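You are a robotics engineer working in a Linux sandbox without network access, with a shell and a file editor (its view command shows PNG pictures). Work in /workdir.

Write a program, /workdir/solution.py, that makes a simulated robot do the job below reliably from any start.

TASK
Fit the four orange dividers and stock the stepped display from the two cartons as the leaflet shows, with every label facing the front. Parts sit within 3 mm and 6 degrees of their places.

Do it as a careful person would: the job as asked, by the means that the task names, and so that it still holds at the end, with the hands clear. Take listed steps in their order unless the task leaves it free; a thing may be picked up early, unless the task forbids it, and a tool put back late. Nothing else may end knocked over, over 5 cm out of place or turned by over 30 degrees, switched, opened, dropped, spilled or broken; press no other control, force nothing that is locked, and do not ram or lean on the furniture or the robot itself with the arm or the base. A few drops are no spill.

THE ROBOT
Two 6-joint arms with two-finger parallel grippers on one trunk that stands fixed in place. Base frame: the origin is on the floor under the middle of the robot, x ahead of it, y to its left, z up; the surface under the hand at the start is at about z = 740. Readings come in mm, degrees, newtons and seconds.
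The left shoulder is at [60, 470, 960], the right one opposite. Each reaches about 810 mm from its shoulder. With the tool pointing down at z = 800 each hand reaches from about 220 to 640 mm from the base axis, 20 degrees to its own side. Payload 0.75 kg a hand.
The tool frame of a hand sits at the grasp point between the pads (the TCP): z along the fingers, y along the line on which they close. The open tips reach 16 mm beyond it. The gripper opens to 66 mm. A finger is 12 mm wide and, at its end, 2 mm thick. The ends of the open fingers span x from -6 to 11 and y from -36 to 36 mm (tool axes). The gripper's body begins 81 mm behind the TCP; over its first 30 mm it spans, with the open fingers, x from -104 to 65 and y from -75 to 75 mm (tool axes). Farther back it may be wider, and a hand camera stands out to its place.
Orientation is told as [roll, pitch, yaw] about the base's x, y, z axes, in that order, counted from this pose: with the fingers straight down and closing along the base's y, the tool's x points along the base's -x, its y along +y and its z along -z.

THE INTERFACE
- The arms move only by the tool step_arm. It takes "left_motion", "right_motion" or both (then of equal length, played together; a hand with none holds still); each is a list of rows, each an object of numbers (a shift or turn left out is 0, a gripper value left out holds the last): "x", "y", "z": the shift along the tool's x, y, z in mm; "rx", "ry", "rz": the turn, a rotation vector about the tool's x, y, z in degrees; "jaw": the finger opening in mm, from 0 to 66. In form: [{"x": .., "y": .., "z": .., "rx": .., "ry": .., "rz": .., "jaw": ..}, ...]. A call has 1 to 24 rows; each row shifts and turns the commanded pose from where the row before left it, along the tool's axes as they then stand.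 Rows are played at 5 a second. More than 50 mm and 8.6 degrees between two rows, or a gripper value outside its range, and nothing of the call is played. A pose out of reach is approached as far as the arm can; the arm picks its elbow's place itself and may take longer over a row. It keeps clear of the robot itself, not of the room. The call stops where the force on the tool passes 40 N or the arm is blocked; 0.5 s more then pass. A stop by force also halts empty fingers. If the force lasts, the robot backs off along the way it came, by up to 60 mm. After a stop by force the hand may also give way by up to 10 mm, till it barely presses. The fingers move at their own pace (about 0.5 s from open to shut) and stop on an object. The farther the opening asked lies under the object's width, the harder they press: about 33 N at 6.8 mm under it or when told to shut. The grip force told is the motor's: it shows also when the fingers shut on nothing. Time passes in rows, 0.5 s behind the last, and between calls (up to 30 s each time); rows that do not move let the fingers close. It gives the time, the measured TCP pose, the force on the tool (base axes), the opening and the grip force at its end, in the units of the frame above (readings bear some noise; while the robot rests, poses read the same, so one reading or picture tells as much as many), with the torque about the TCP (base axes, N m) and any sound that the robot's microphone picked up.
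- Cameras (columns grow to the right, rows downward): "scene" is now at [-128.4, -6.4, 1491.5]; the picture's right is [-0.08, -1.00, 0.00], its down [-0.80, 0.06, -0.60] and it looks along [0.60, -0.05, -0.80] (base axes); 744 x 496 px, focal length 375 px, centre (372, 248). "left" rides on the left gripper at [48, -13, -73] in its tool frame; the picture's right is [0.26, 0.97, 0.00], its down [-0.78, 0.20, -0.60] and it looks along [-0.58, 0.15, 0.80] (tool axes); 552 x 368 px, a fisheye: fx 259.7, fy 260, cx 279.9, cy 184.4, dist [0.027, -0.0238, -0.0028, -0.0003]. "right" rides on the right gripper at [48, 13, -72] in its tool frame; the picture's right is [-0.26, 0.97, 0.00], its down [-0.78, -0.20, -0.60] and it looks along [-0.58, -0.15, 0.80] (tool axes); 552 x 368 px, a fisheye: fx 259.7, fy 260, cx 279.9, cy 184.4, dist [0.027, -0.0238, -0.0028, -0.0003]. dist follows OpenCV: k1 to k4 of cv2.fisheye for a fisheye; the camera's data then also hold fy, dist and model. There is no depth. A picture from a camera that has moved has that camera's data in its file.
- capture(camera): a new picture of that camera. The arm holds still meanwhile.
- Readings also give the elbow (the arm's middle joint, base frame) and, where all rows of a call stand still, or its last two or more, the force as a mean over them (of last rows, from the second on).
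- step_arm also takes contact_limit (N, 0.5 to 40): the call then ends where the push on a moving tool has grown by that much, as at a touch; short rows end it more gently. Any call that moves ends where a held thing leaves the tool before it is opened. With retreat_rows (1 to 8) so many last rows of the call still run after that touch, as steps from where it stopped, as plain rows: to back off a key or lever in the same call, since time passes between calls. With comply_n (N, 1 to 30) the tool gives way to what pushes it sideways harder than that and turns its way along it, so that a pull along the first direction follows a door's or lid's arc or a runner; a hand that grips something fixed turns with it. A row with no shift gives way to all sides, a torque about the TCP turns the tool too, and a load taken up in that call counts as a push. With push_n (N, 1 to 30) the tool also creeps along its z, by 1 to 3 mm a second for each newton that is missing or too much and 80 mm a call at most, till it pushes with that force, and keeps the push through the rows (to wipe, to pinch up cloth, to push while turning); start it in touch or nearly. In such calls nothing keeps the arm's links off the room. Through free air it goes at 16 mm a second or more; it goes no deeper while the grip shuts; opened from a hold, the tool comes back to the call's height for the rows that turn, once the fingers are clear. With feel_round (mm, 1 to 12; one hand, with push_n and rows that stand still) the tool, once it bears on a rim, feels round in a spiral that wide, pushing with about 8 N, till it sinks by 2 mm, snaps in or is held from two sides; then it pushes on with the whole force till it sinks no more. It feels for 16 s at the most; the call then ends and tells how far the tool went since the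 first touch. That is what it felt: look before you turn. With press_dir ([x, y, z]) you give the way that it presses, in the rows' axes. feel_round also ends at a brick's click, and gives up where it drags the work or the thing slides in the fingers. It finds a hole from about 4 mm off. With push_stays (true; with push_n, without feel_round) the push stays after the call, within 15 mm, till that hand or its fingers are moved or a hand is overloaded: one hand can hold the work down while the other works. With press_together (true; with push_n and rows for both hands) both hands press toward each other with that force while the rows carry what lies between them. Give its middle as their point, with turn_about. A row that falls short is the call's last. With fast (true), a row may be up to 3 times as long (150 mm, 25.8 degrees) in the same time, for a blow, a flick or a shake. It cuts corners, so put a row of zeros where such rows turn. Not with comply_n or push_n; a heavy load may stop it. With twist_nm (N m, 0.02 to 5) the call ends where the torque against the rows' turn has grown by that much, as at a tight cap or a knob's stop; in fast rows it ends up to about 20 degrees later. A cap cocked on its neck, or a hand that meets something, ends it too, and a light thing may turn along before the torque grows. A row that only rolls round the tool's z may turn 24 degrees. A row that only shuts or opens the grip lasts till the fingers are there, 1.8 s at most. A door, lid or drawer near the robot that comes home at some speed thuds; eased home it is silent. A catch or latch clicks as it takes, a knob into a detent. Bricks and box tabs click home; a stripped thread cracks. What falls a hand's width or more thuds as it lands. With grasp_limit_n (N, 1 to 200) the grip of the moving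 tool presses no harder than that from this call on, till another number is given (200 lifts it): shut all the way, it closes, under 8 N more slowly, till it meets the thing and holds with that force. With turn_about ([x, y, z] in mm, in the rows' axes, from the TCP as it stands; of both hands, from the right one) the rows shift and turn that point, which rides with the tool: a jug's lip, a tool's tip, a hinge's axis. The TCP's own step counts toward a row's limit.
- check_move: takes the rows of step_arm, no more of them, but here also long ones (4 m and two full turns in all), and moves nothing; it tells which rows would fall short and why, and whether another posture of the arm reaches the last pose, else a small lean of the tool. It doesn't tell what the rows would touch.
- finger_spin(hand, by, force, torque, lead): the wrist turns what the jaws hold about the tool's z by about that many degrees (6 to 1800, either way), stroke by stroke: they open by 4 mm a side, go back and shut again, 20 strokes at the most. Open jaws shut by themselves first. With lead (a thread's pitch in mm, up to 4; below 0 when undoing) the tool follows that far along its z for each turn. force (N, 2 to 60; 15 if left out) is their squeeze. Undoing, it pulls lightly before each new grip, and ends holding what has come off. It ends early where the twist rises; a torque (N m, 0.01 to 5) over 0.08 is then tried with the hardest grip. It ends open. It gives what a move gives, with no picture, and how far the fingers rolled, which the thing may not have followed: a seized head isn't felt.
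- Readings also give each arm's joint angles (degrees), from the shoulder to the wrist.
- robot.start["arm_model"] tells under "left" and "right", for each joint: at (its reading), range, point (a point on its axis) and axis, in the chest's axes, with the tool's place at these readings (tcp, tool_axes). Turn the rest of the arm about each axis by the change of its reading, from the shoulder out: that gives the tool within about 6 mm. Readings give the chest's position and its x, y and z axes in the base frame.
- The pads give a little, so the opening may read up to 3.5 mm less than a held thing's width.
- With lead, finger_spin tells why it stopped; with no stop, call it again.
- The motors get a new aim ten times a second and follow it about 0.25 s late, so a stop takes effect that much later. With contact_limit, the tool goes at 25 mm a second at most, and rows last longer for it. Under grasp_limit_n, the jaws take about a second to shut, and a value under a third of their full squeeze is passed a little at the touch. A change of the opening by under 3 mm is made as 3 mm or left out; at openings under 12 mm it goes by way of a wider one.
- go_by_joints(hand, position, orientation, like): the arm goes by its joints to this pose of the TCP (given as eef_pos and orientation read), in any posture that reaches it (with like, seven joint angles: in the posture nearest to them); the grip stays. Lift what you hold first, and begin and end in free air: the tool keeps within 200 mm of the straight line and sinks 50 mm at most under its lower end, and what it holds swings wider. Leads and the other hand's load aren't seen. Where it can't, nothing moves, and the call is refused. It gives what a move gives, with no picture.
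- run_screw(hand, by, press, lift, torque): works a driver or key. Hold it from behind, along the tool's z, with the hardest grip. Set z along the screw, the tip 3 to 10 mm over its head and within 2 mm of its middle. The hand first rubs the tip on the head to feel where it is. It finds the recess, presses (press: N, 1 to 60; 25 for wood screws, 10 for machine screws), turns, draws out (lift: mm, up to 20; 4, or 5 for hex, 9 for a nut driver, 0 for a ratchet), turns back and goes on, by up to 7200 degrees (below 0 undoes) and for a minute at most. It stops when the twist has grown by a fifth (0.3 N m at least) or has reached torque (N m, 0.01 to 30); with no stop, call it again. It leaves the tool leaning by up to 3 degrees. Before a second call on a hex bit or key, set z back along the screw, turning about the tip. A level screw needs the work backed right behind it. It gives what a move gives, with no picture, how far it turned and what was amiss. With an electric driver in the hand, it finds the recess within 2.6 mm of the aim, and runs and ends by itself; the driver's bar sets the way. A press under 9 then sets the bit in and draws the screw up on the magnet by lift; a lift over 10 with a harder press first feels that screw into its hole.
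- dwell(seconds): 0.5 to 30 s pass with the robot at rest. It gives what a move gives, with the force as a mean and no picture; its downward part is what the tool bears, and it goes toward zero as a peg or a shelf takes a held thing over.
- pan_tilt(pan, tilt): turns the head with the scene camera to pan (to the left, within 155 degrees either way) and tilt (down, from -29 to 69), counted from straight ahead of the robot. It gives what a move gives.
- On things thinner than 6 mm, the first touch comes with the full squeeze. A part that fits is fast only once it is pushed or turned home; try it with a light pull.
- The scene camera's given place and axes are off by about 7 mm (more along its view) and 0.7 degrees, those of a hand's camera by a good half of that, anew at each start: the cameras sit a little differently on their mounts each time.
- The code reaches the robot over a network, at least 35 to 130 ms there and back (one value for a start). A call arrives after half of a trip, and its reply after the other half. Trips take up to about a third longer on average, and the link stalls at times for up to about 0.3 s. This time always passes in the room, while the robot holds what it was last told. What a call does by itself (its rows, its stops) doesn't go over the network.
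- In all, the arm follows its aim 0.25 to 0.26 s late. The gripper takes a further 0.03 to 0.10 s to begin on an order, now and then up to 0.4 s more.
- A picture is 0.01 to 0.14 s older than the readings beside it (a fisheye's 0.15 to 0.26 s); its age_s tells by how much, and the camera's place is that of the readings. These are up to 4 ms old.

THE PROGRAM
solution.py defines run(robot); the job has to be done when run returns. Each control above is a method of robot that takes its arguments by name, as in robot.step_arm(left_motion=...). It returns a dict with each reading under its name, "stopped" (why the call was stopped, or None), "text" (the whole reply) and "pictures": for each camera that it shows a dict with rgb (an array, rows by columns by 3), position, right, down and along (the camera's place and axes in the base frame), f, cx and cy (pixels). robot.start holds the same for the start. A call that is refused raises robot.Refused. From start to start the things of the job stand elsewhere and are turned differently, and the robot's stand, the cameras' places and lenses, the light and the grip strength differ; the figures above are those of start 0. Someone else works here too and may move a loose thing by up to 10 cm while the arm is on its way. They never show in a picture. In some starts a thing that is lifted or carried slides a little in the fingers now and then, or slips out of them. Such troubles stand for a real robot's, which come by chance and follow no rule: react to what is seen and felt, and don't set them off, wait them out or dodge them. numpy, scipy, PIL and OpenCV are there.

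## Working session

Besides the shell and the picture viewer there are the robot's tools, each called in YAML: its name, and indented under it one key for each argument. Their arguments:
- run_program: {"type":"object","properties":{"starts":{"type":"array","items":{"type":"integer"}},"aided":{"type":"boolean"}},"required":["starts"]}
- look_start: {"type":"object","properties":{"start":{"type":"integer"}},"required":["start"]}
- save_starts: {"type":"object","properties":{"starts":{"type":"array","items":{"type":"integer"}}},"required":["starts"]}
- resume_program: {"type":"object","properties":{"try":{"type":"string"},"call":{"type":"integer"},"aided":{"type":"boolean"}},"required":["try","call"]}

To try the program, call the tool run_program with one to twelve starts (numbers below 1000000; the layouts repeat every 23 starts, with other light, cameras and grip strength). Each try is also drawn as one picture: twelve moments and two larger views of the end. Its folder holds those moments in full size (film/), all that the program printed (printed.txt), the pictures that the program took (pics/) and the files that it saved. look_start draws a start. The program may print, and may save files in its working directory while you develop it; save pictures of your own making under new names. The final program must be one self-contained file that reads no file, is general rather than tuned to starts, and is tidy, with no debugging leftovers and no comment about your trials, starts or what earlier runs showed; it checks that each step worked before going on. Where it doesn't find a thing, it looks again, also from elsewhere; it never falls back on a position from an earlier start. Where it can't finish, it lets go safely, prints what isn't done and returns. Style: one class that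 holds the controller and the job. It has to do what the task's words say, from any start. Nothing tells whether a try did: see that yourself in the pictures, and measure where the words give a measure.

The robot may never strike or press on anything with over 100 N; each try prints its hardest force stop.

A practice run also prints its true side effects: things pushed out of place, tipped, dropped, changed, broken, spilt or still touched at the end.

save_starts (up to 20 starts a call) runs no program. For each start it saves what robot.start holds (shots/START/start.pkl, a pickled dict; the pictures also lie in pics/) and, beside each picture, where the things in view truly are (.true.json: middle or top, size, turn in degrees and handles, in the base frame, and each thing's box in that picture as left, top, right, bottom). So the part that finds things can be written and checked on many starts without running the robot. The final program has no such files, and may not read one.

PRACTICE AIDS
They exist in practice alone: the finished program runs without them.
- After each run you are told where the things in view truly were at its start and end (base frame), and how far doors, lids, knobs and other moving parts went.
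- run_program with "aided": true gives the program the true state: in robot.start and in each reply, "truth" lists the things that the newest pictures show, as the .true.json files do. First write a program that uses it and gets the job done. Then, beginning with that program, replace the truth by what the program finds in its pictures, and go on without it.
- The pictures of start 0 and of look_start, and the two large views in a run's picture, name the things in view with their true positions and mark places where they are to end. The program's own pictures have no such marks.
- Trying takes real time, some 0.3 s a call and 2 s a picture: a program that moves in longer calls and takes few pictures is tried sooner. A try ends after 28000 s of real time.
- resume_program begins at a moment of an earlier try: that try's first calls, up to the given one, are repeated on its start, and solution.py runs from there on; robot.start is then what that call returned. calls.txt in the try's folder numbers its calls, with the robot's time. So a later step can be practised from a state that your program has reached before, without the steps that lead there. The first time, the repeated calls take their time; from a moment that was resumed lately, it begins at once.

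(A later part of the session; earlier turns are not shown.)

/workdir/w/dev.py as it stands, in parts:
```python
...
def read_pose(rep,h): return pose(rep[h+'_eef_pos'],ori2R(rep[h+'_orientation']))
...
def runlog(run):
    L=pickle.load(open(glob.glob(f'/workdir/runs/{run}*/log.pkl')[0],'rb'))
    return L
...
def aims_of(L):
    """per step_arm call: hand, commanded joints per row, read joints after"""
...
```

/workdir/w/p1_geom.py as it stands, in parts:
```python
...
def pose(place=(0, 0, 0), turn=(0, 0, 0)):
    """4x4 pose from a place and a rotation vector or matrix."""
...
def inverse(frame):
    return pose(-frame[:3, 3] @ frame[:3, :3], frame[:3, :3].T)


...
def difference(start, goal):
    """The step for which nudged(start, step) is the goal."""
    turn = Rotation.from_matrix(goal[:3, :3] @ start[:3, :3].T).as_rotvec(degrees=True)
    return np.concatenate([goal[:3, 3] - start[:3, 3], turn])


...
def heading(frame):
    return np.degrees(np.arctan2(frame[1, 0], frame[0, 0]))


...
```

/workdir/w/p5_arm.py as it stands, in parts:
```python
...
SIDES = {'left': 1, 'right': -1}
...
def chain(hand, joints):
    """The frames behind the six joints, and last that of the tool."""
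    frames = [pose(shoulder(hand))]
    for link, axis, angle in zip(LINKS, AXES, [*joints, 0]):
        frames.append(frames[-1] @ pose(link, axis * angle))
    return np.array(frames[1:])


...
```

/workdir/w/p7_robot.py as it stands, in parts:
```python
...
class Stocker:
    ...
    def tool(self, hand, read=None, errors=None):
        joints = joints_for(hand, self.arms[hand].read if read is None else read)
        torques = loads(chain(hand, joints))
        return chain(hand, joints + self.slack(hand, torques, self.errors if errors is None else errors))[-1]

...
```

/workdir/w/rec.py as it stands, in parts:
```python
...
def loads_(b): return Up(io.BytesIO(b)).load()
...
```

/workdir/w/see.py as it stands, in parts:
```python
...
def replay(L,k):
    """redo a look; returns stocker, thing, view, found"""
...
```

```bash
cd /workdir; cat runs/014_start0/printed.txt | cut -c1-170
```

```text
   #261 look talc True m 0.52 l 0.86 true-est [ 4.4 -2.7  1. ] yaw -0.1 tilt 0 z0 744 
#261 leg talc left pitch 35 az -30 [  0.   0. 156.] to [647. 170. 786.] True 0.3 t 326
   #264 look talc True m 0.52 l 0.71 true-est [ 4.4 -2.7  1.6] yaw -0.1 tilt 0 z0 744 
     reach [-0.1  2.5 -0.6]
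     reach [ 0.1  0.1 -1.2]
   #273 held jaw 42.4 m 0.33 moved [-1.8 -0.1 -0.  -0.  -1.2  0.6] lean 0.7 true-est [ 3.2 -2.4  2.4] yaw -0.1 tilt 1 z0 797
     hop [0.2 1.3 1. ] [ 0.3  0.1 -0. ]
     hop [ 0.2 -0.2  0.8] [0.  0.1 0. ]
   #277 held jaw 42.4 m 0.33 moved [ 0.  -0.2 -0.5 -0.  -0.1  0.2] lean 0.3 true-est [ 2.9 -2.   2.1] yaw -0.0 tilt 1 z0 786
     miss [-0.1 -0.3 -1. ]
   #280 look talc True m 0.46 l 0.60 true-est [ 3.6 -2.5  1.4] yaw -0.3 tilt 0 z0 786 OFF [-3.   1.3 -0.2  0.1]
   #282 look talc True m 0.49 l 0.89 true-est [ 3.4 -1.8  1.3] yaw -0.2 tilt 0 z0 786 OFF [-2.9  0.5 -0.1  0. ]
#282 leg talc left pitch 35 az -40 [  0.   0. 156.] to [648. 170. 786.] True 0.4 t 357
   #284 look talc True m 0.48 l 0.73 true-est [ 3.4 -2.   1.3] yaw -0.3 tilt 0 z0 786 OFF [-2.9  0.8 -0.1  0.1]
     reach [ 0.9 -1.  -0.1]
   #291 held jaw 42.4 m 0.42 moved [-0.9 -0.1 -0.5 -0.6 -1.5  0.6] lean 0.6 true-est [ 2.6 -2.4  1. ] yaw 0.1 tilt 1 z0 793
     hop [-0.8 -3.2 -0.2] [-0.5  0.2 -0.1]
     hop [ 0.4  0.9 -0.1] [ 0.2 -0.2 -0.3]
     hop [-1.   1.  -0.4] [ 0.2  0.2 -0. ]
     hop [-0.8  0.6 -0.3] [ 0.1  0.2 -0. ]
     hop [ 0.2 -0.6 -0.3] [-0.1 -0.   0. ]
   #298 held jaw 42.4 m 0.43 moved [-0.2 -0.1 -0.1 -0.1  0.8 -0.2] lean 0.9 true-est [ 2.9 -3.   1.2] yaw 0.6 tilt 3 z0 786
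     miss [ 2. -2. -2.]
     hop [ 0.1  0.9 -0.6] [0.2 0.1 0. ]
     hop [ 0.1 -1.2 -1.3] [-0.2  0.  -0.1]
     hop [-0.8  1.8 -0.4] [0.3 0.2 0.1]
     hop [-1.7 -2.  -0.4] [-0.1  0.2 -0.3]
     hop [-0.7  1.  -0.6] [0.2 0.1 0. ]
     hop [ 0.8 -2.2 -0.6] [-0.3 -0.1  0.1]
     hop [-1.2  2.1 -0.9] [ 0.4  0.1 -0.1]
     hop [-1.4  1.1 -1.1] [ 0.1  0.2 -0.3]
     hop [ 0.4 -0.4 -1.5] [-0.2  0.   0.2]
   #309 held jaw 42.1 m 0.41 moved [-1.   0.1  0.1 -0.1  3.9 -0.8] lean 4.0 true-est [ 2.4 -2.4  0.6] yaw 0.3 tilt 6 z0 785
     miss [ 8.4 -5.9 -3.9]
     hop [ 0.9  1.  -0.9] [ 0.3  0.  -0.1]
     hop [-1.3 -1.  -0.6] [-0.1  0.2 -0. ]
     hop [-0.7  0.  -0.4] [ 0.1 -0.1  0.1]
   #314 held jaw 42.1 m 0.39 moved [-0.1  0.   0.3 -0.2  1.6 -0.3] lean 1.5 true-est [ 2.2 -2.   1.6] yaw -0.5 tilt 3 z0 785
     miss [ 2.2 -2.3 -1.8]
     hop [ 0.4  0.5 -0.1] [ 0.2  0.1 -0.1]
   #317 held jaw 42.1 m 0.37 moved [-0.5  0.2  0.4  0.1  1.  -0.3] lean 0.9 true-est [ 2.3 -2.1  1.6] yaw -0.5 tilt 2 z0 786
     miss [ 2.4 -0.5 -1.8]
   #320 look talc True m 0.51 l 0.50 true-est [ 3.1 -2.1  1.4] yaw -0.7 tilt 0 z0 786 OFF [-3.5  1.8 -0.2  0.5]
   #323 look talc True m 0.46 l 0.90 true-est [ 3.1 -1.7  1.2] yaw -0.5 tilt 0 z0 786 OFF [-3.6  1.4 -0.   0.3]
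#323 leg talc left pitch 35 az -40 [  0.   0. 156.] to [650. 169. 786.] True 0.4 t 407
   #326 look talc True m 0.49 l 0.62 true-est [ 3.2 -2.1  1.3] yaw -0.6 tilt 0 z0 786 OFF [-3.7  1.8 -0.1  0.4]
     reach [3.2 0.4 1.8]
     reach [0.7 1.6 0.7]
     reach [ 2.2 -1.2  0.8]
   #335 held jaw 42.4 m 0.38 moved [-0.7 -0.1 -1.2 -0.3 -1.5  0.2] lean 0.5 true-est [ 2.3 -2.3  1.1] yaw -0.5 tilt 1 z0 790
     hop [-1.4 -0.4 -0.2] [-0.   0.2 -0. ]
     hop [-2.1 -0.5 -0.4] [ 0.   0.2 -0.1]
     hop [-2.   0.3 -0.4] [ 0.4  0.5 -0.4]
     hop [ 0.8 -0.3 -0.6] [-0.1 -0.   0.2]
   #341 held jaw 42.4 m 0.43 moved [-0.2 -0.1 -0.2 -0.1  1.  -0.1] lean 1.1 true-est [ 2.7 -2.8  0.7] yaw 0.2 tilt 3 z0 786
     miss [ 2.7 -1.9 -2.4]
     hop [ 1.4  1.8 -0.7] [ 0.3 -0.2 -0.1]
     hop [ 1.7 -0.1 -1.2] [-0.2 -0.1  0.5]
     hop [-0.5 -0.1 -2. ] [-0.   0.1  0.1]
     hop [-1.2 -0.6 -0.7] [-0.1 -0.1 -0.2]
     hop [-1.6 -0.2 -0.7] [0.2 0.2 0. ]
     hop [ 0.4 -0.5 -0.4] [-0.2  0.1 -0.1]
   #349 held jaw 42.1 m 0.42 moved [-0.1  0.   0.1 -0.2 -0.3 -0.1] lean 0.3 true-est [ 2.6 -2.4  1.2] yaw -0.3 tilt 2 z0 786
     miss [ 0.1 -0.3 -2. ]
   #352 look talc True m 0.46 l 0.58 true-est [ 2.4 -1.6  1.3] yaw -0.3 tilt 0 z0 786 OFF [ 0.2  0.3 -0.1  0.2]
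   #354 look talc True m 0.46 l 0.89 true-est [ 2.7 -1.7  1.2] yaw -0.4 tilt 0 z0 786 OFF [-0.2  0.4 -0.   0.2]
   #356 look toothpaste True m 0.54 l 0.96 true-est [ 5.7 -1.7  0.2] yaw -0.2 tilt 0 z0 744 
#356 leg toothpaste left pitch 14 az -90 [-4.4  0.  36. ] to [559. 126. 752.] True 2.9 t 448
   #358 look toothpaste True m 0.57 l 0.96 true-est [ 5.7 -1.8  0.5] yaw -0.2 tilt 0 z0 744 
     reach [ 2.8 -1.   1.1]
     reach [0.8 1.4 0.3]
   #368 held jaw 42.4 m 0.35 moved [-1.7 -0.5 -0.2 -0.  -0.3  0.1] lean 0.2 true-est [ 2.6 -1.1  1.2] yaw -0.4 tilt 0 z0 764
     hop [-3.7  1.6 -3.6] [0.5 0.7 0.2]
     hop [-0.2 -1.8  1.9] [-0.2 -0.2 -0.3]
     hop [ 2.4 -3.3  1.6] [-0.3 -0.3 -0.1]
     hop [-1.7  1.3 -3.6] [0.2 0.5 0. ]
     hop [-0.3  1.4 -0.2] [0.2 0.2 0. ]
     hop [ 0.6  0.6 -0.6] [-0.  -0.1 -0.1]
   #376 held jaw 42.1 m 0.38 moved [ 0.  -0.2 -0.2 -0.4 -0.7  0.2] lean 0.6 true-est [ 2.5 -0.8  0.8] yaw 0.0 tilt 1 z0 754
     miss [ 0.6  1.  -2.1]
   #379 look toothpaste True m 0.56 l 0.96 true-est [ 2.4 -1.1  0.7] yaw 0.1 tilt 0 z0 752 OFF [-0.2  1.6 -0.3 -0.2]
   #382 look toothpaste True m 0.66 l 0.93 true-est [ 2.4 -1.3  0.8] yaw 0.2 tilt 0 z0 752 OFF [-0.2  1.7 -0.3 -0.4]
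   #385 look toothpaste True m 0.57 l 0.95 true-est [ 4.1 -1.7  0.8] yaw -0.2 tilt 0 z0 744 
#385 leg toothpaste left pitch 0 az 30 [ 0.  0. 28.] to [340. 225. 740.] False 3.8 t 490
   #388 look toothpaste True m 0.53 l 0.95 true-est [ 4.8 -1.4  0.7] yaw -0.2 tilt 0 z0 744 
     reach [ 0.5 -0.4  0.3]
   #396 held jaw 39.2 m 0.51 moved [-1.8  0.  -0.  -0.1 -0.2  0.3] lean 0.1 true-est [ 3.1 -1.   1. ] yaw -0.3 tilt 0 z0 755
     hop [-1.   0.9 -1.3] [ 0.3  0.  -0.2]
     hop [-0.6 -1.7  0.5] [-0.4  0.   0.3]
#400 leg toothpaste left pitch 28 az -96 [-4.4  0.  36. ] to [559. 126. 786.] True 0.5 t 512
   #403 look toothpaste True m 0.64 l 0.95 true-est [ 3.5 -0.5  0.9] yaw 0.3 tilt 0 z0 740 
     reach [-0.1  1.1  0.6]
   #412 held jaw 42.1 m 0.49 moved [-1.  -1.3  0.4 -1.4 -0.5  1.5] lean 1.4 true-est [ 4.1 -1.3  0.9] yaw -0.2 tilt 2 z0 796
     hop [0.6 1.3 0.7] [ 0.  -0.5 -0.1]
     hop [ 2.  -0.7  0.9] [ 0.1 -0.3 -0.2]
     hop [-0.4  0.2  0.5] [ 0.1  0.2 -0.1]
   #417 held jaw 42.1 m 0.42 moved [-0.   0.1  0.4 -1.  -0.2  0.4] lean 1.3 true-est [ 2.7 -0.   1.1] yaw -0.3 tilt 1 z0 786
     miss [-1.2  0.5 -0.7]
   #420 look toothpaste True m 0.48 l 0.87 true-est [ 2.9  1.  -0.1] yaw -0.5 tilt 0 z0 785 OFF [ 1.3  0.4 -0.5  0.4]
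   #423 look toothpaste True m 0.76 l 0.94 true-est [ 2.4 -1.   0.1] yaw -0.3 tilt 0 z0 785 OFF [ 1.9  2.4 -0.6  0.2]
#423 leg toothpaste left pitch 28 az -96 [-4.4  0.  36. ] to [558. 124. 786.] True 0.6 t 548
   #426 look toothpaste True m 0.58 l 0.95 true-est [ 2.5 -1.1  0.3] yaw -0.4 tilt 0 z0 785 OFF [ 1.8  2.6 -0.8  0.3]
     reach [ 1.9 -0.9  0.3]
   #433 held jaw 42.4 m 0.29 moved [-1.4 -0.5 -0.4 -0.3 -0.   0.4] lean 0.8 true-est [ 2.6 -2.4  0.6] yaw 0.2 tilt 1 z0 795
     hop [1.1 2.1 0.4] [ 0.3 -0.1  0.2]
     hop [-0.9  0.3 -1.2] [0.2 0.3 0.2]
     hop [-3.6  0.5 -2.8] [ 0.1  0.5 -0.2]
     hop [ 1.5 -0.1  1.3] [ 0.  -0.5  0. ]
     hop [ 0.  -0.9  0.5] [-0.2  0.   0. ]
   #440 held jaw 42.1 m 0.33 moved [-0.7 -0.4  1.1 -0.9 -0.5  0.2] lean 1.0 true-est [ 2.7 -0.6  1. ] yaw -0.1 tilt 1 z0 785
     miss [-0.3  0.5 -0. ]
   #443 look toothpaste True m 0.54 l 0.95 true-est [ 3.  -1.2  0. ] yaw -0.3 tilt 0 z0 785 OFF [-0.8  0.7 -0.6  0.1]
   #446 look toothpaste True m 0.66 l 0.93 true-est [ 2.4 -1.1  0.1] yaw -0.2 tilt 0 z0 785 OFF [-0.2  0.6 -0.6 -0. ]
   #449 look tub True m 0.56 l 0.83 true-est [ 2.3 -0.1  0.8] yaw 0.5 tilt 0 z0 744 
#449 leg tub right pitch 35 az 30 [ 0.  0. 78.] to [559.  -9. 752.] True 0.6 t 588
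   #452 look tub True m 0.44 l 0.83 true-est [ 1.7 -0.6  0.6] yaw 0.2 tilt 0 z0 744 
     reach [ 1.5 -1.1 -0.8]
   #461 held jaw 53.7 m 0.50 moved [-0.   0.5 -0.6  0.2  0.1  0.3] lean 0.4 true-est [ 2.2 -0.4  0.4] yaw 0.5 tilt 0 z0 764
     hop [-3.8 -2.  -4.5] [-0.5  0.8 -0.4]
     hop [-2.2  0.7 -3. ] [-0.2  0.3  0.1]
     hop [-2.2 -0.8 -1.3] [-0.3  0.2  0.2]
     hop [0.4 0.2 0.8] [ 0.2 -0.1 -0.1]
   #467 held jaw 53.7 m 0.53 moved [ 0.1  0.2 -0.3  0.3 -0.6 -0. ] lean 0.5 true-est [ 2.7 -1.   0.1] yaw 0.8 tilt 0 z0 752
     miss [-0.2 -0.1 -1. ]
   #470 look tub True m 0.57 l 0.84 true-est [ 2.4 -1.4  0.8] yaw 0.5 tilt 0 z0 752 OFF [ 0.4 -0.  -0.   0.4]
   #473 look tub True m 0.56 l 0.81 true-est [ 2.4 -1.5  0.8] yaw 0.5 tilt 0 z0 752 OFF [ 0.4  0.  -0.   0.3]
   #475 look tub True m 0.49 l 0.87 true-est [ 2.8 -0.3  0.8] yaw 0.8 tilt 0 z0 744 
#475 leg tub right pitch 24 az 30 [ 0.  0. 78.] to [559. -84. 752.] True 0.2 t 632
   #477 look tub True m 0.65 l 0.79 true-est [ 2.5 -0.3  0.8] yaw 0.5 tilt 0 z0 744 
     reach [ 0.2 -1.5  0.7]
   #486 held jaw 54.0 m 0.48 moved [-1.7  0.3 -0.4 -0.5 -0.4 -0.4] lean 0.4 true-est [ 2.5 -0.6  0.1] yaw 0.1 tilt 1 z0 763
     hop [0.4 1.  0.8] [0.1 0.1 0.2]
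     hop [-0.5 -1.   0. ] [-0.4  0.2 -0.2]
     hop [-2.8 -0.9 -2.9] [-0.2  0.4  0. ]
     hop [0.6 2.4 0.3] [ 0.4 -0.2  0.1]
     hop [-0.3  0.5 -0.9] [ 0.1 -0.2  0.2]
   #493 held jaw 54.0 m 0.46 moved [ 0.3  0.1  0.2 -0.2 -0.7 -0.2] lean 0.5 true-est [ 2.  -1.6  1. ] yaw -0.2 tilt 0 z0 753
     miss [-0.7  0.  -1.8]
   #496 look tub True m 0.48 l 0.70 true-est [ 1.5 -1.2  0.9] yaw -0.6 tilt 0 z0 752 OFF [ 0.1 -2.  -0.2  0.5]
   #499 look tub True m 0.53 l 0.81 true-est [ 1.6 -1.   0.9] yaw -0.5 tilt 0 z0 752 OFF [-0.  -2.2 -0.2  0.3]
#499 leg tub right pitch 24 az 60 [ 0.  0. 78.] to [559. -82. 752.] True 0.2 t 664
   #502 look tub True m 0.46 l 0.43 true-est [ 1.7 -1.2  0.9] yaw -1.3 tilt 0 z0 752 OFF [-0.  -2.  -0.2  1.1]
     reach [ 1.  -0.7  1.2]
   #509 held jaw 53.7 m 0.56 moved [ 0.1  0.1 -0.6  0.4  0.2  0.3] lean 0.9 true-est [ 2. -1.  1.] yaw -0.7 tilt 1 z0 761
     hop [ 1.5 -0.6  1.1] [-0.2 -0.4  0.2]
     hop [0.4 0.8 1.1] [ 0.3 -0.1 -0. ]
     hop [-1.  1.  1.] [-0.2  0.3  0. ]
     hop [-2.6  0.6 -0.6] [-0.1  0.3  0.2]
     hop [ 0.4 -0.1  0.7] [ 0.1 -0.1  0.3]
   #516 held jaw 53.7 m 0.49 moved [-0.  -0.1  0.2  0.2 -1.   0.1] lean 0.9 true-est [ 2.  -1.   0.9] yaw -0.4 tilt 0 z0 752
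     miss [-0.4 -1.1 -0.3]
   #519 look tub True m 0.45 l 0.44 true-est [ 2.4 -0.9  0.8] yaw -0.4 tilt 0 z0 752 OFF [ 0.2  1.7 -0.1 -0.8]
   #522 look tub False m 0.19 l 0.61 true-est [3.  1.6 0.8] yaw 5.3 tilt 0 z0 752 OFF [ 0.2  1.7 -0.1 -0.8]
   #525 look tub False m 0.21 l 0.42 true-est [ 1.7 -0.1  0.8] yaw 8.7 tilt 0 z0 752 OFF [ 0.2  1.7 -0.1 -0.8]
   #528 look tub True m 0.55 l 0.83 true-est [ 2.4 -0.8  0.8] yaw -0.0 tilt 0 z0 752 OFF [ 0.2  1.6 -0.1 -1.2]
   #532 look glue True m 0.38 l 0.77 true-est [ 2.  -1.2  0.1] yaw -0.3 tilt 0 z0 744 
#532 leg glue right pitch 24 az -20 [ 0.  0. 84.] to [ 560. -170.  752.] True 0.2 t 715
   #535 look glue True m 0.43 l 0.90 true-est [ 3.3 -0.4 -0. ] yaw 0.7 tilt 0 z0 744 
     reach [0.9 0.4 1. ]
TROUBLE the fingers closed to 40.0 mm on the glue
Traceback (most recent call last):
  File "solution.py", line 1420, in session
    try: body(r, s)
         ~~~~^^^^^^
  File "solution.py", line 1444, in body
    try: s.fill(p)
         ~~~~~~^^^
  File "solution.py", line 1411, in fill
    def fill(s, place): s.mark(); return super().fill(place)
                                         ~~~~~~~~~~~~^^^^^^^
  File "solution.py", line 1328, in fill
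    self.pick(leg.hand, leg.thing, leg.grasp)
    ~~~~~~~~~^^^^^^^^^^^^^^^^^^^^^^^^^^^^^^^^
  File "solution.py", line 1412, in pick
    def pick(s, *a): s.mark(); return super().pick(*a)
                                      ~~~~~~~~~~~~^^^^
  File "solution.py", line 1206, in pick
    raise Trouble(f'the fingers closed to {arm.jaw} mm on the {form.name}')
<run_path>.Trouble: the fingers closed to 40.0 mm on the glue
calls 538 time 727
```

View /workdir/runs/014_start0/film.png

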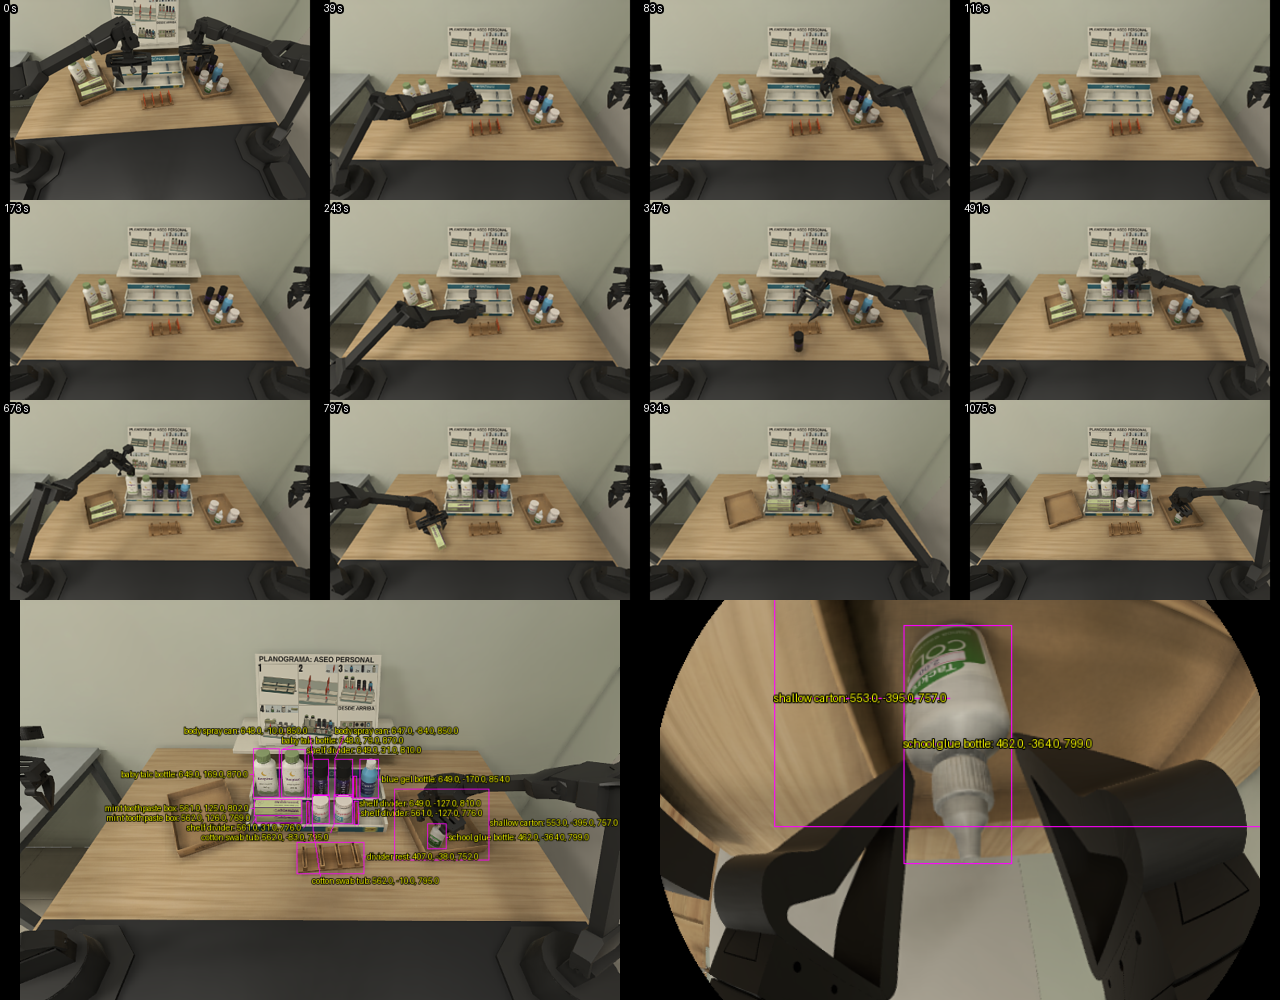

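```bash
cd /workdir/w; export OMP_NUM_THREADS=1 OPENBLAS_NUM_THREADS=1; cat > rel.py <<'E'
from dev import *
L=runlog(sys.argv[1]); b=L.get('base',0); name=sys.argv[2]; lo,hi=int(sys.argv[3]),int(sys.argv[4]); A={a.n:a for a in aims_of(L)}; prev=None
for n in range(lo,hi+1):
    k,a,rep=L['log'][n-b]; tr=[(t['centre'],t['tilt'],t['yaw']) for t in rep.get('truth') or [] if name in t['name']]
    if n in A:
        a=A[n]; T=chain(a.hand,a.read)[-1]
        print(n,a.hand[0],len(a.cmd),'t%.1f'%a.time,'c-r',(a.cmd[-1]-a.read).round(1),'tcp',T[:3,3].round(1),'dr',difference(prev,T)[3:].round(1) if prev is not None else '','jaw',a.jaw,tr,a.stopped or ''); prev=T
    else: print(n,k,tr)
E
python3 rel.py 014 tooth 373 379; python3 rel.py 014 tub 490 496;  python3 rel.py 014 tooth 415 420; python3 rel.py 014 talc 284 310
```

```text
373 l 5 t744.0 c-r [ 0.   0.4 -0.3  0.6  0.3 -0.2] tcp [557.9 116.6 790.4] dr  jaw 42.1 [([562.0, 125.0, 771.0], 1, -90.0), ([494.0, 338.0, 761.0], 0, -69.0)] 
374 l 6 t745.8 c-r [ 0.1  0.4 -0.2  0.7 -0.1 -0.2] tcp [557.3 117.4 790.7] dr [0.2 0.3 0.1] jaw 42.1 [([561.0, 126.0, 771.0], 1, -90.0), ([494.0, 338.0, 761.0], 0, -69.0)] 
375 l 1 t746.6 c-r [ 0.1  0.4 -0.2  0.7 -0.  -0.2] tcp [557.3 117.4 790.5] dr [ 0.  0. -0.] jaw 42.1 [([561.0, 126.0, 771.0], 1, -90.0), ([494.0, 338.0, 761.0], 0, -69.0)] 
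376 capture [([561.0, 126.0, 771.0], 1, -90.0), ([494.0, 338.0, 761.0], 0, -69.0)]
377 l 3 t748.5 c-r [ 0.1  0.3 -0.1  0.5 -0.2 -0.2] tcp [557.4 117.7 790.2] dr [ 0.2 -0.   0. ] jaw 56.2 [([561.0, 126.0, 769.0], 0, -90.0), ([494.0, 338.0, 761.0], 0, -69.0)] 
378 l 9 t750.9 c-r [-0.2 -1.4 -0.2  0.6  0.5 -0.5] tcp [545.  119.2 838.9] dr [0.  0.2 0.1] jaw 56.2 [([561.0, 126.0, 769.0], 0, -90.0), ([494.0, 338.0, 761.0], 0, -69.0)] 
379 capture [([561.0, 126.0, 769.0], 0, -90.0), ([494.0, 338.0, 761.0], 0, -69.0)]
490 r 6 t980.7 c-r [ 0.   0.3  0.5 -0.1 -0.8  0.4] tcp [560.8 -79.  832.8] dr  jaw 54.0 [([561.0, -87.0, 796.0], 1, -90.0), ([562.0, -10.0, 795.0], 0, -89.0)] 
491 r 6 t982.5 c-r [ 0.1  0.2  0.8  0.  -1.   0.2] tcp [561.6 -77.5 834. ] dr [ 0.3 -0.  -0.2] jaw 54.0 [([562.0, -86.0, 797.0], 0, -90.0), ([562.0, -10.0, 795.0], 0, -89.0)] 
492 r 1 t983.2 c-r [ 0.1  0.2  0.7  0.  -1.   0.2] tcp [561.5 -77.6 833.7] dr [-0.  0.  0.] jaw 54.0 [([562.0, -86.0, 797.0], 0, -90.0), ([562.0, -10.0, 795.0], 0, -89.0)] 
493 capture [([562.0, -86.0, 797.0], 0, -90.0), ([562.0, -10.0, 795.0], 0, -89.0)]
494 r 3 t985.1 c-r [ 0.1  0.2  0.4 -0.  -0.4  0.2] tcp [561.5 -77.3 832. ] dr [ 0.2 -0.1  0. ] jaw 65.9 [([561.0, -87.0, 795.0], 0, -90.0), ([562.0, -10.0, 795.0], 0, -89.0)] 
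495 r 9 t987.5 c-r [ 0.2 -1.4  0.5 -0.4 -0.1  0.5] tcp [544.6 -88.5 882. ] dr [ 0.1  0.2 -0.2] jaw 65.9 [([561.0, -87.0, 795.0], 0, -90.0), ([562.0, -10.0, 795.0], 0, -89.0)] 
496 capture [([561.0, -87.0, 795.0], 0, -90.0), ([562.0, -10.0, 795.0], 0, -89.0)]
415 l 6 t828.3 c-r [-0.1  0.1 -0.3  0.9 -0.2 -0.7] tcp [557.1 118.9 820.5] dr  jaw 42.1 [([561.0, 126.0, 769.0], 0, -90.0), ([563.0, 127.0, 803.0], 1, -90.0)] 
416 l 1 t829.1 c-r [-0.1  0.1 -0.3  0.9 -0.2 -0.7] tcp [557.1 118.9 820.4] dr [-0. -0. -0.] jaw 42.1 [([561.0, 126.0, 769.0], 0, -90.0), ([563.0, 127.0, 803.0], 1, -90.0)] 
417 capture [([561.0, 126.0, 769.0], 0, -90.0), ([563.0, 127.0, 803.0], 1, -90.0)]
418 l 3 t831.2 c-r [-0.1  0.1 -0.4  0.8 -0.  -0.8] tcp [557.1 119.1 820. ] dr [ 0.1 -0.1 -0.1] jaw 65.9 [([561.0, 126.0, 769.0], 0, -90.0), ([563.0, 127.0, 802.0], 0, -90.0)] 
419 l 9 t833.6 c-r [-0.2 -1.6  0.1  1.6 -0.  -1.4] tcp [546.9 140.3 864.7] dr [-0.1  0.3 -0.2] jaw 65.9 [([561.0, 126.0, 769.0], 0, -90.0), ([563.0, 127.0, 802.0], 0, -90.0)] 
420 capture [([561.0, 126.0, 769.0], 0, -90.0), ([563.0, 127.0, 802.0], 0, -90.0)]
284 capture [([648.0, 79.0, 870.0], 0, -89.0), ([647.0, 169.0, 870.0], 0, -90.0)]
285 l 5 t599.3 c-r [-0.3  0.4 -0.7  1.  -0.4 -0.7] tcp [633.2 173.3 969.7] dr  jaw 65.9 [([648.0, 79.0, 870.0], 0, -89.0), ([647.0, 169.0, 870.0], 0, -90.0)] 
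286 l 6 t601.1 c-r [-0.4  0.3 -0.8  1.4 -0.1 -0.9] tcp [646.4 163.4 943. ] dr [0.1 0.  0.1] jaw 65.9 [([648.0, 79.0, 870.0], 0, -89.0), ([647.0, 169.0, 870.0], 0, -90.0)] 
287 l 7 t603.9 c-r [-0.2  0.  -0.3  1.1 -0.  -0.8] tcp [647.7 162.  943.5] dr [ 0.1 -0.4 -0.1] jaw 42.4 [([648.0, 79.0, 870.0], 0, -89.0), ([649.0, 169.0, 870.0], 0, -90.0)] 
288 l 6 t605.7 c-r [-0.3 -1.8 -1.5  1.5  0.2 -1. ] tcp [645.5 163.6 981.1] dr [0.3 0.7 0.2] jaw 42.4 [([648.0, 79.0, 870.0], 0, -89.0), ([646.0, 171.0, 907.0], 1, -90.0)] 
289 l 5 t607.3 c-r [-0.2  0.2 -1.2  1.1  0.2 -0.7] tcp [648.8 163.  979.4] dr [0.  0.8 0.2] jaw 42.4 [([648.0, 79.0, 870.0], 0, -89.0), ([647.0, 170.0, 906.0], 2, -90.0)] 
290 l 6 t609.1 c-r [-0.2  0.  -0.4  1.1 -0.2 -0.6] tcp [648.9 162.  950.5] dr [-0.2 -0.2 -0.5] jaw 42.4 [([648.0, 79.0, 870.0], 0, -89.0), ([648.0, 169.0, 877.0], 1, -90.0)] 
291 capture [([648.0, 79.0, 870.0], 0, -89.0), ([648.0, 169.0, 877.0], 1, -90.0)]
292 l 5 t611.0 c-r [-0.2  0.2 -0.2  0.8 -0.4 -0.5] tcp [652.6 162.8 944.2] dr [0.7 0.4 0.5] jaw 42.4 [([648.0, 79.0, 870.0], 0, -89.0), ([651.0, 171.0, 871.0], 2, -90.0)] 
293 l 6 t612.8 c-r [-0.2 -0.   0.2  0.7 -0.6 -0.1] tcp [652.4 160.5 944. ] dr [-0.7  0.4  0.2] jaw 42.4 [([648.0, 79.0, 870.0], 0, -89.0), ([650.0, 168.0, 871.0], 2, -89.0)] 
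294 l 6 t614.6 c-r [-0.2 -0.5 -0.2  0.8 -0.  -0.3] tcp [652.5 160.3 944.3] dr [ 0.  -0.4 -0.3] jaw 42.4 [([648.0, 79.0, 870.0], 0, -89.0), ([650.0, 168.0, 871.0], 3, -90.0)] 
295 l 6 t616.4 c-r [-0.2 -0.1 -0.1  0.9 -0.  -0.3] tcp [652.5 160.5 944.2] dr [ 0.1  0.1 -0. ] jaw 42.4 [([648.0, 79.0, 870.0], 0, -89.0), ([650.0, 168.0, 871.0], 3, -90.0)] 
296 l 6 t618.2 c-r [-0.2  0.1 -0.   0.9 -0.4 -0.3] tcp [652.1 161.2 944.2] dr [0.2 0.2 0. ] jaw 42.4 [([648.0, 79.0, 870.0], 0, -89.0), ([650.0, 169.0, 871.0], 3, -89.0)] 
297 l 1 t619.0 c-r [-0.2 -0.   0.2  0.8 -0.6 -0.2] tcp [652.1 161.2 944.2] dr [0.1 0.1 0. ] jaw 42.4 [([648.0, 79.0, 870.0], 0, -89.0), ([650.0, 169.0, 871.0], 3, -89.0)] 
298 capture [([648.0, 79.0, 870.0], 0, -89.0), ([650.0, 169.0, 871.0], 3, -89.0)]
299 l 6 t621.1 c-r [-0.1 -1.3 -0.2  0.9 -0.1 -0.4] tcp [651.8 160.5 944.3] dr [-0.8 -0.7 -0.4] jaw 42.1 [([648.0, 79.0, 870.0], 0, -89.0), ([650.0, 168.0, 871.0], 3, -90.0)] 
300 l 6 t622.9 c-r [-0.1 -0.8  0.   0.7 -0.5 -0.2] tcp [652.  161.6 945.1] dr [0.4 0.  0.2] jaw 42.1 [([648.0, 79.0, 870.0], 0, -89.0), ([650.0, 170.0, 872.0], 3, -89.0)] 
301 l 6 t624.7 c-r [-0.1 -0.4 -0.3  1.   0.1 -0.5] tcp [652.2 160.  944.1] dr [-0.5 -0.2 -0.3] jaw 42.1 [([648.0, 79.0, 870.0], 0, -89.0), ([650.0, 168.0, 871.0], 3, -90.0)] 
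302 l 6 t626.5 c-r [-0.2 -0.  -0.2  0.8 -0.  -0.3] tcp [653.2 162.5 944.2] dr [ 0.4 -0.   0.4] jaw 42.1 [([648.0, 79.0, 870.0], 0, -89.0), ([651.0, 171.0, 871.0], 3, -89.0)] 
303 l 6 t628.3 c-r [-0.2  0.2 -0.2  1.   0.1 -0.4] tcp [652.4 160.6 944.3] dr [-0.4  0.1 -0.3] jaw 42.1 [([648.0, 79.0, 870.0], 0, -89.0), ([649.0, 169.0, 871.0], 4, -90.0)] 
304 l 6 t630.1 c-r [-0.3  0.3 -0.   0.9 -0.5 -0.5] tcp [651.7 162.2 944.3] dr [ 0.6  0.3 -0. ] jaw 42.1 [([648.0, 79.0, 870.0], 0, -89.0), ([649.0, 171.0, 872.0], 4, -90.0)] 
305 l 6 t631.9 c-r [-0.3  0.2  0.2  1.1 -0.1 -0.4] tcp [653.  160.  944.6] dr [-0.8 -0.2  0.2] jaw 42.1 [([648.0, 79.0, 870.0], 0, -89.0), ([649.0, 169.0, 872.0], 5, -89.0)] 
306 l 6 t633.7 c-r [-0.2 -0.4  0.2  1.   0.   0. ] tcp [652.8 160.1 944.9] dr [ 0.3 -0.2  0.1] jaw 42.1 [([648.0, 79.0, 870.0], 0, -89.0), ([648.0, 170.0, 872.0], 5, -89.0)] 
307 l 6 t635.5 c-r [-0.2 -0.5  0.3  0.7 -0.5 -0.2] tcp [651.6 160.8 945.2] dr [ 0.3  0.2 -0.4] jaw 42.1 [([648.0, 79.0, 870.0], 0, -89.0), ([647.0, 171.0, 872.0], 6, -89.0)] 
308 l 1 t636.2 c-r [-0.2 -0.5  0.3  0.7 -0.5 -0.2] tcp [651.6 160.8 945.2] dr [0. 0. 0.] jaw 42.1 [([648.0, 79.0, 870.0], 0, -89.0), ([647.0, 171.0, 872.0], 6, -89.0)] 
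309 capture [([648.0, 79.0, 870.0], 0, -89.0), ([647.0, 171.0, 872.0], 6, -89.0)]
310 l 7 t638.6 c-r [-0.  -0.5 -0.3  0.9  0.  -0.1] tcp [649.9 160.7 944.2] dr [-2.7 -3.1 -0.8] jaw 42.1 [([648.0, 79.0, 870.0], 0, -89.0), ([649.0, 169.0, 871.0], 3, -90.0)] 
```

```bash
cd /workdir/w; export OMP_NUM_THREADS=1 OPENBLAS_NUM_THREADS=1; python3 - <<'E'
from see import *
L=runlog('014')
for k in L['looks']:
    if k['n'] in (376,493,417):
        s,t,got=replay(L,k); h=k['hand']; v=got.view
        print(k['n'],'thing',t.pose[:3,3],'via tool',(s.tool(h)@t.in_hand)[:3,3],'tool diff',difference(s.tool(h),v.tool),'cam corr',difference(v.guess,v.pose),'display',s.display.pose[:3,3],heading(s.display.pose))
        print([ (s.display.pose@p.pose)[:3,3] for p in s.places if p.thing is t])
E
```

```text
376 thing [558.54 126.66 753.19] via tool [558.25 124.55 753.61] tool diff [ 0.28  2.04 -0.42  0.11 -0.03  0.05] cam corr [ 0.65 -0.1   0.24 -0.01 -0.05  0.06] display [510.18   1.2  740.63] 0.16762303024101569
[array([558.81, 125.54, 751.53])]
417 thing [560.71 126.95 784.93] via tool [560.06 125.07 786.23] tool diff [ 0.62  1.87 -1.3   0.01 -0.06  0.02] cam corr [ 0.33 -0.02  0.12 -0.04 -0.03  0.07] display [510.18   1.2  740.63] 0.16762303024101569
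[array([558.81, 125.54, 785.53])]
493 thing [560.29 -84.11 753.29] via tool [560.14 -83.78 753.37] tool diff [ 0.22 -0.31 -0.08 -0.02  0.05 -0.04] cam corr [ 0.21  0.35 -0.24  0.09  0.03  0.03] display [510.18   1.2  740.63] 0.16762303024101569
[array([559.43, -83.76, 751.53])]
```

```bash
cd /workdir/w; export OMP_NUM_THREADS=1 OPENBLAS_NUM_THREADS=1; python3 - <<'E'
from dev import *
for run in ('013','014'):
  L=runlog(run); last=None; out=[]
  st=loads_(L['states'][min(L['states'])]); M={h:st['arms'][h].mount for h in SIDES}
  for n,(k,a,rep) in enumerate(L['log']):
    if k=='step_arm': last=rep
    if k=='capture' and a['camera']!='scene' and last:
        h=a['camera']; p=rep['pictures'][h]; axes=np.array([p['right'],p['down'],p['along']]).T
        C=pose(p['position'],Rotation.from_matrix(axes).as_matrix()); R=read_pose(last,h); q=np.array(last[h+'_joint angles'])[[0,1,3,4,5,6]]
        d=difference(R,C@inverse(M[h])); F=chain(h,q)[-1]
        out.append((h,q[5],n+L.get('base',0),(d[:3]@R[:3,:3]).round(1),(d[3:]@R[:3,:3]).round(2),'fk-read',(difference(R,F)[:3]@R[:3,:3]).round(1),q,last[h+'_grip_width']))
  for o in sorted(out,key=lambda o:o[:2])[::2]: print(*o)
E
```

```text
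left -69.6 264 [1.9 0.7 0.3] [ 0.05 -0.02  0.01] fk-read [119.8  93.3 -73.1] [ -0.4  36.1  66.5  30.9  59.2 -69.6] 65.9
left -45.9 287 [1.3 0.6 0.7] [-0.07  0.02 -0.06] fk-read [145.   72.   31.7] [ 13.6  41.   75.5 -10.7  68.7 -45.9] 65.9
left -5.2 273 [1.5 0.  0.6] [ 0.02 -0.01  0.01] fk-read [ 286.5  519.6 -161.4] [27.9 42.3 52.8 -1.  48.8 -5.2] 42.1
left -4.2 79 [1.5 0.5 0.1] [-0.1   0.   -0.04] fk-read [ 888.1  453.9 -188. ] [58.6 50.  59.4 -2.1 57.  -4.2] 65.9
left 3.0 187 [ 0.3 -0.1  0.6] [-0.04 -0.05  0.01] fk-read [ 5.7 77.6  2.5] [ 5.5 24.5 90.9 -3.2 51.4  3. ] 65.9
left 11.7 261 [ 0.4 -0.1  0.3] [ 0.02 -0.07  0.01] fk-read [ 17.6 242.5   6. ] [13.8 41.1 64.9 -5.4 60.6 11.7] 65.9
left 22.1 9 [0.4 0.1 0.2] [ 0.01 -0.03 -0.07] fk-read [182.  509.   30.7] [42.1 12.1 82.6  4.4 94.9 22.1] 40.0
left 23.0 199 [1.2 0.4 0.6] [-0.02 -0.01 -0.02] fk-read [ 244.6  735.9 -191.3] [ 38.2  50.3  42.7 -19.9  43.8  23. ] 42.1
left 29.8 13 [ 0.3 -0.   0.4] [-0.02 -0.03 -0.02] fk-read [120.5 646.5   0.9] [40.4 31.4 59.8  0.1 88.9 29.8] 65.9
left 71.2 70 [1.1 0.1 0.8] [ 0.01 -0.01 -0.  ] fk-read [ 61.1 901.  -29.3] [ 48.9  65.2  36.9 -54.2  47.8  71.2] 2.7
left 76.6 76 [ 1.  -0.   0.8] [ 0.08 -0.01  0.03] fk-read [ 60.5 901.  -28. ] [ 50.7  58.3  47.5 -57.2  47.1  76.6] 27.8
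left 88.8 23 [ 0.9 -0.1  0.4] [0.01 0.   0.02] fk-read [ 51.5 731.3 -32.9] [ 53.6  30.   95.9 -55.4  38.2  88.8] 65.9
left 98.1 119 [1.3 0.  0.5] [ 0.06 -0.05  0.01] fk-read [ 56.5 904.9 -43.8] [ 56.9  51.3  69.2 -69.1  44.6  98.1] 27.8
left 111.3 62 [ 1.1 -0.1  0.9] [-0.04 -0.07 -0.03] fk-read [ -23.6 1016.9   35.5] [ 77.   51.3  69.4 -63.1  65.2 111.3] 27.8
left 124.0 291 [ 1.2 -2.1  0.2] [0.07 0.03 0.  ] fk-read [-158.1  -80.9  -12.6] [  7.6  51.7  53.5   5.6  84.9 124. ] 65.9
right -115.8 165 [ 0.9 -1.7  0.5] [ 0.08  0.17 -0.04] fk-read [ 0.1 -0.4  0.4] [  43.2   40.9   76.8   52.5   77.8 -115.8] 65.6
right -88.7 143 [-0.  -1.3  0.5] [ 0.08  0.07 -0.03] fk-read [ 0.1 -0.5  0.7] [ -6.1  47.2  54.3  11.   77.7 -88.7] 65.9
right -59.1 213 [-0.3 -0.9  0.2] [0.08 0.01 0.01] fk-read [0.  0.  0.5] [  5.3  35.1  75.7   9.6  61.9 -59.1] 65.9
right -49.2 51 [-0.2 -1.   0.8] [ 0.03  0.03 -0.02] fk-read [ 0.8 -0.1  1. ] [ 37.3  42.5  69.   26.5  40.3 -49.2] 65.9
right -5.1 58 [-0.7 -0.8  0.1] [0.07 0.05 0.01] fk-read [-0.1 -0.5  0.4] [54.7 38.2 73.5 -2.4 66.6 -5.1] 65.9
right -2.1 184 [ 0.3 -0.2  0.4] [ 0.05  0.02 -0.02] fk-read [-0.1  0.5  0.2] [39.  44.8 60.3 -1.2 20.4 -2.1] 65.9
right 9.0 44 [-0.3 -0.6  0.2] [ 0.02 -0.01  0.04] fk-read [-0.   0.3  0.1] [48.3 51.6 45.1 -5.8 57.7  9. ] 65.9
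right 14.1 257 [ 0.1 -0.2  0.4] [ 0.08 -0.    0.05] fk-read [-0.6  0.5  0.3] [29.5 37.7 70.4 -9.9 34.9 14.1] 65.9
right 20.7 210 [0.5 0.4 0.5] [0.   0.06 0.01] fk-read [0.1 0.3 0.5] [18.9 30.4 83.6 -6.4 53.3 20.7] 65.9
right 22.2 34 [-0.4 -0.2  0.1] [-0.04  0.02  0.03] fk-read [-0.5 -0.1 -0.1] [42.2 12.3 82.1  3.7 95.2 22.2] 40.0
right 27.0 225 [ 0.6 -0.   0.5] [0.   0.03 0.01] fk-read [-0.1  0.4  0.2] [ 37.5  51.   48.  -21.2  37.1  27. ] 47.2
right 32.0 38 [-0.  -0.2  0. ] [-0.02  0.03 -0.03] fk-read [-0.2  0.1  0.2] [41.7 30.9 60.4 -0.1 88.9 32. ] 65.9
right 52.2 146 [0.5 0.3 0.1] [-0.09  0.11  0.06] fk-read [-0.5  0.1 -0.2] [12.5 43.1 51.6 -2.3 83.9 52.2] 65.9
right 89.7 133 [ 0.6 -0.   0.3] [-0.03  0.06  0.01] fk-read [-0.5  0.7  0.3] [ 44.7  44.6  81.  -62.2  32.9  89.7] 2.7
right 92.7 139 [ 0.8 -0.3  0.3] [-0.    0.02  0.02] fk-read [0.8 0.3 0.7] [ 46.6  40.   86.8 -64.4  33.4  92.7] 27.8
right 104.3 54 [ 0.6  0.1 -0.1] [ 0.08 -0.    0.05] fk-read [0.4 0.4 0.5] [ 62.2  46.   75.6 -71.   49.6 104.3] 65.9
right 118.5 126 [ 0.6 -0.1 -0.1] [0.08 0.01 0.06] fk-read [-0.3  0.3  0.2] [ 61.4  28.1 112.1 -79.6  34.7 118.5] 27.8
left -78.6 426 [2.4 0.1 0.3] [0.01 0.   0.04] fk-read [ 602.7  -39.4 -258.2] [ 29.8  37.2  77.   18.8  42.4 -78.6] 65.9
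left -76.8 420 [ 2.3  0.1 -0.1] [-0.04  0.06 -0.04] fk-read [ 606.9  -33.5 -255.1] [ 29.7  38.1  74.7  18.4  45.2 -76.8] 65.9
left -75.9 440 [ 2.1  0.3 -0. ] [0.   0.04 0.01] fk-read [ 652.5  -39.  -274.6] [ 32.   44.8  71.2  17.6  40.  -75.9] 42.1
left -75.1 433 [2.2 0.3 0.5] [-0.04  0.04 -0.02] fk-read [ 652.3  -43.6 -269.4] [ 32.1  43.6  71.3  16.9  41.8 -75.1] 42.4
left -53.8 388 [1.4 0.6 0.3] [-0.02  0.03 -0.02] fk-read [256.4  77.3   7.7] [ 18.   30.6  93.7  -2.8  54.1 -53.8] 51.0
left -50.0 376 [2.  0.  0.5] [-0.01  0.12 -0.01] fk-read [703.2 -52.8   9.6] [ 38.9  56.   52.8 -12.7  59.4 -50. ] 42.1
left -46.1 356 [1.2 0.7 0.2] [-0.03  0.02 -0.  ] fk-read [145.6  72.4  31.8] [ 13.6  41.4  74.8 -10.7  69.2 -46.1] 65.9
left -29.1 320 [1.6 0.6 0.6] [-0.04  0.02 -0.01] fk-read [ 323.   414.1 -236.4] [ 23.9  32.6  66.8  14.7  41.8 -29.1] 65.9
left -25.3 314 [1.4 0.5 0.5] [ 0.01  0.03 -0.01] fk-read [ 346.3  450.6 -243. ] [ 25.1  42.5  55.7  12.1  43.8 -25.3] 42.1
left -22.3 284 [1.5 0.2 0.4] [-0.05 -0.04 -0.04] fk-read [ 333.3  423.6 -198.2] [ 24.9  34.6  60.9   8.8  49.9 -22.3] 65.9
left -21.6 335 [1.3 0.4 0.4] [0.03 0.02 0.04] fk-read [ 360.1  453.6 -216.9] [ 25.6  44.8  48.8   8.7  52.1 -21.6] 42.4
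left -21.2 349 [1.4 0.5 0.2] [-0.04  0.02  0.  ] fk-read [ 358.   457.  -216.1] [ 25.6  45.5  48.5   8.4  51.3 -21.2] 42.1
left -21.0 341 [1.1 0.4 0.4] [-0.01  0.06  0.02] fk-read [ 362.1  455.7 -212.1] [ 25.6  46.4  46.4   8.1  53.5 -21. ] 42.4
left -15.8 282 [1.2 0.5 0.2] [-0.06 -0.01  0.02] fk-read [356.6 395.5 -60.5] [ 27.   40.5  52.6   0.2  72.9 -15.8] 65.9
left -5.7 280 [1.4 0.4 0.4] [ 0.02 -0.06  0.02] fk-read [ 271.7  496.1 -156.4] [27.5 34.7 59.4 -0.2 50.1 -5.7] 65.9
left -5.4 277 [1.1 0.2 0.4] [ 0.01 -0.04  0.04] fk-read [ 286.1  520.5 -162.4] [27.7 43.5 52.7 -0.5 48.3 -5.4] 42.4
left 11.6 261 [0.3 0.2 0.7] [ 0.04 -0.04 -0.03] fk-read [ 17.6 241.1   6.8] [13.7 41.3 64.7 -5.3 60.9 11.6] 65.9
left 43.4 423 [ 0.2 -0.1  0.8] [-0.02 -0.1  -0.02] fk-read [ 43.6 723.4   6.4] [ 42.1  45.6  61.6 -12.1  62.   43.4] 65.9
left 43.8 446 [ 0.4 -0.1  0.7] [ 0.01 -0.01  0.01] fk-read [ 43.  721.1   8.5] [ 42.2  45.2  62.5 -12.5  61.5  43.8] 65.9
left 99.5 403 [ 0.7 -0.9  0.9] [-0.   -0.08 -0.09] fk-read [-162.5  489.6  207.4] [ 58.6  27.2 104.9 -31.6  61.9  99.5] 64.3
right -37.3 532 [-0.2 -0.7  0.4] [-0.01  0.07  0.01] fk-read [-0.2 -0.3  0. ] [ 10.9  10.5 124.3   8.9  33.5 -37.3] 65.9
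right -31.8 519 [-0.1 -0.8  0.6] [ 0.04  0.01 -0.02] fk-read [-0.3 -0.2  0.4] [ 34.6  43.8  60.6  11.2  52.9 -31.8] 65.9
right -30.4 509 [-0.4 -0.8  0.6] [ 0.03  0.04 -0.01] fk-read [-0.1 -0.2  0.3] [ 35.6  50.9  54.7  10.3  52.  -30.4] 53.7
right 5.5 473 [-0.4 -0.6  0.4] [-0.04  0.03 -0.04] fk-read [-0.3  0.1  0.4] [45.6 51.1 48.1 -2.9 67.6  5.5] 65.6
right 11.6 486 [ 0.  -0.5  0.2] [0.06 0.05 0.03] fk-read [-0.1  0.2  0.8] [39.8 49.  58.1 -7.  48.3 11.6] 54.0
right 12.7 496 [-0.2 -0.4  0.2] [ 0.04  0.07 -0.02] fk-read [0.1 0.3 0.6] [39.9 41.7 64.2 -6.8 49.4 12.7] 65.9
right 23.2 461 [ 0.  -0.5  0.7] [-0.01  0.01 -0.  ] fk-read [ 0.1 -0.   0.8] [ 46.2  54.5  51.3 -15.1  39.2  23.2] 53.7
right 24.3 522 [-0.2 -0.3  0.5] [-0.02  0.02  0.05] fk-read [ 0.1 -0.3  0.8] [42.6 48.6 57.9 -7.3 61.1 24.3] 65.9
right 66.9 477 [0.8 0.1 0.2] [-0.04  0.07  0.05] fk-read [-0.2  0.6  0. ] [ 23.6  23.3  99.5 -28.4  42.7  66.9] 65.6
right 74.4 475 [ 0.8 -0.2  0.2] [-0.04  0.13  0.07] fk-read [0.1 0.5 0.5] [ 27.5  28.1  91.9 -15.4  54.3  74.4] 65.6
```

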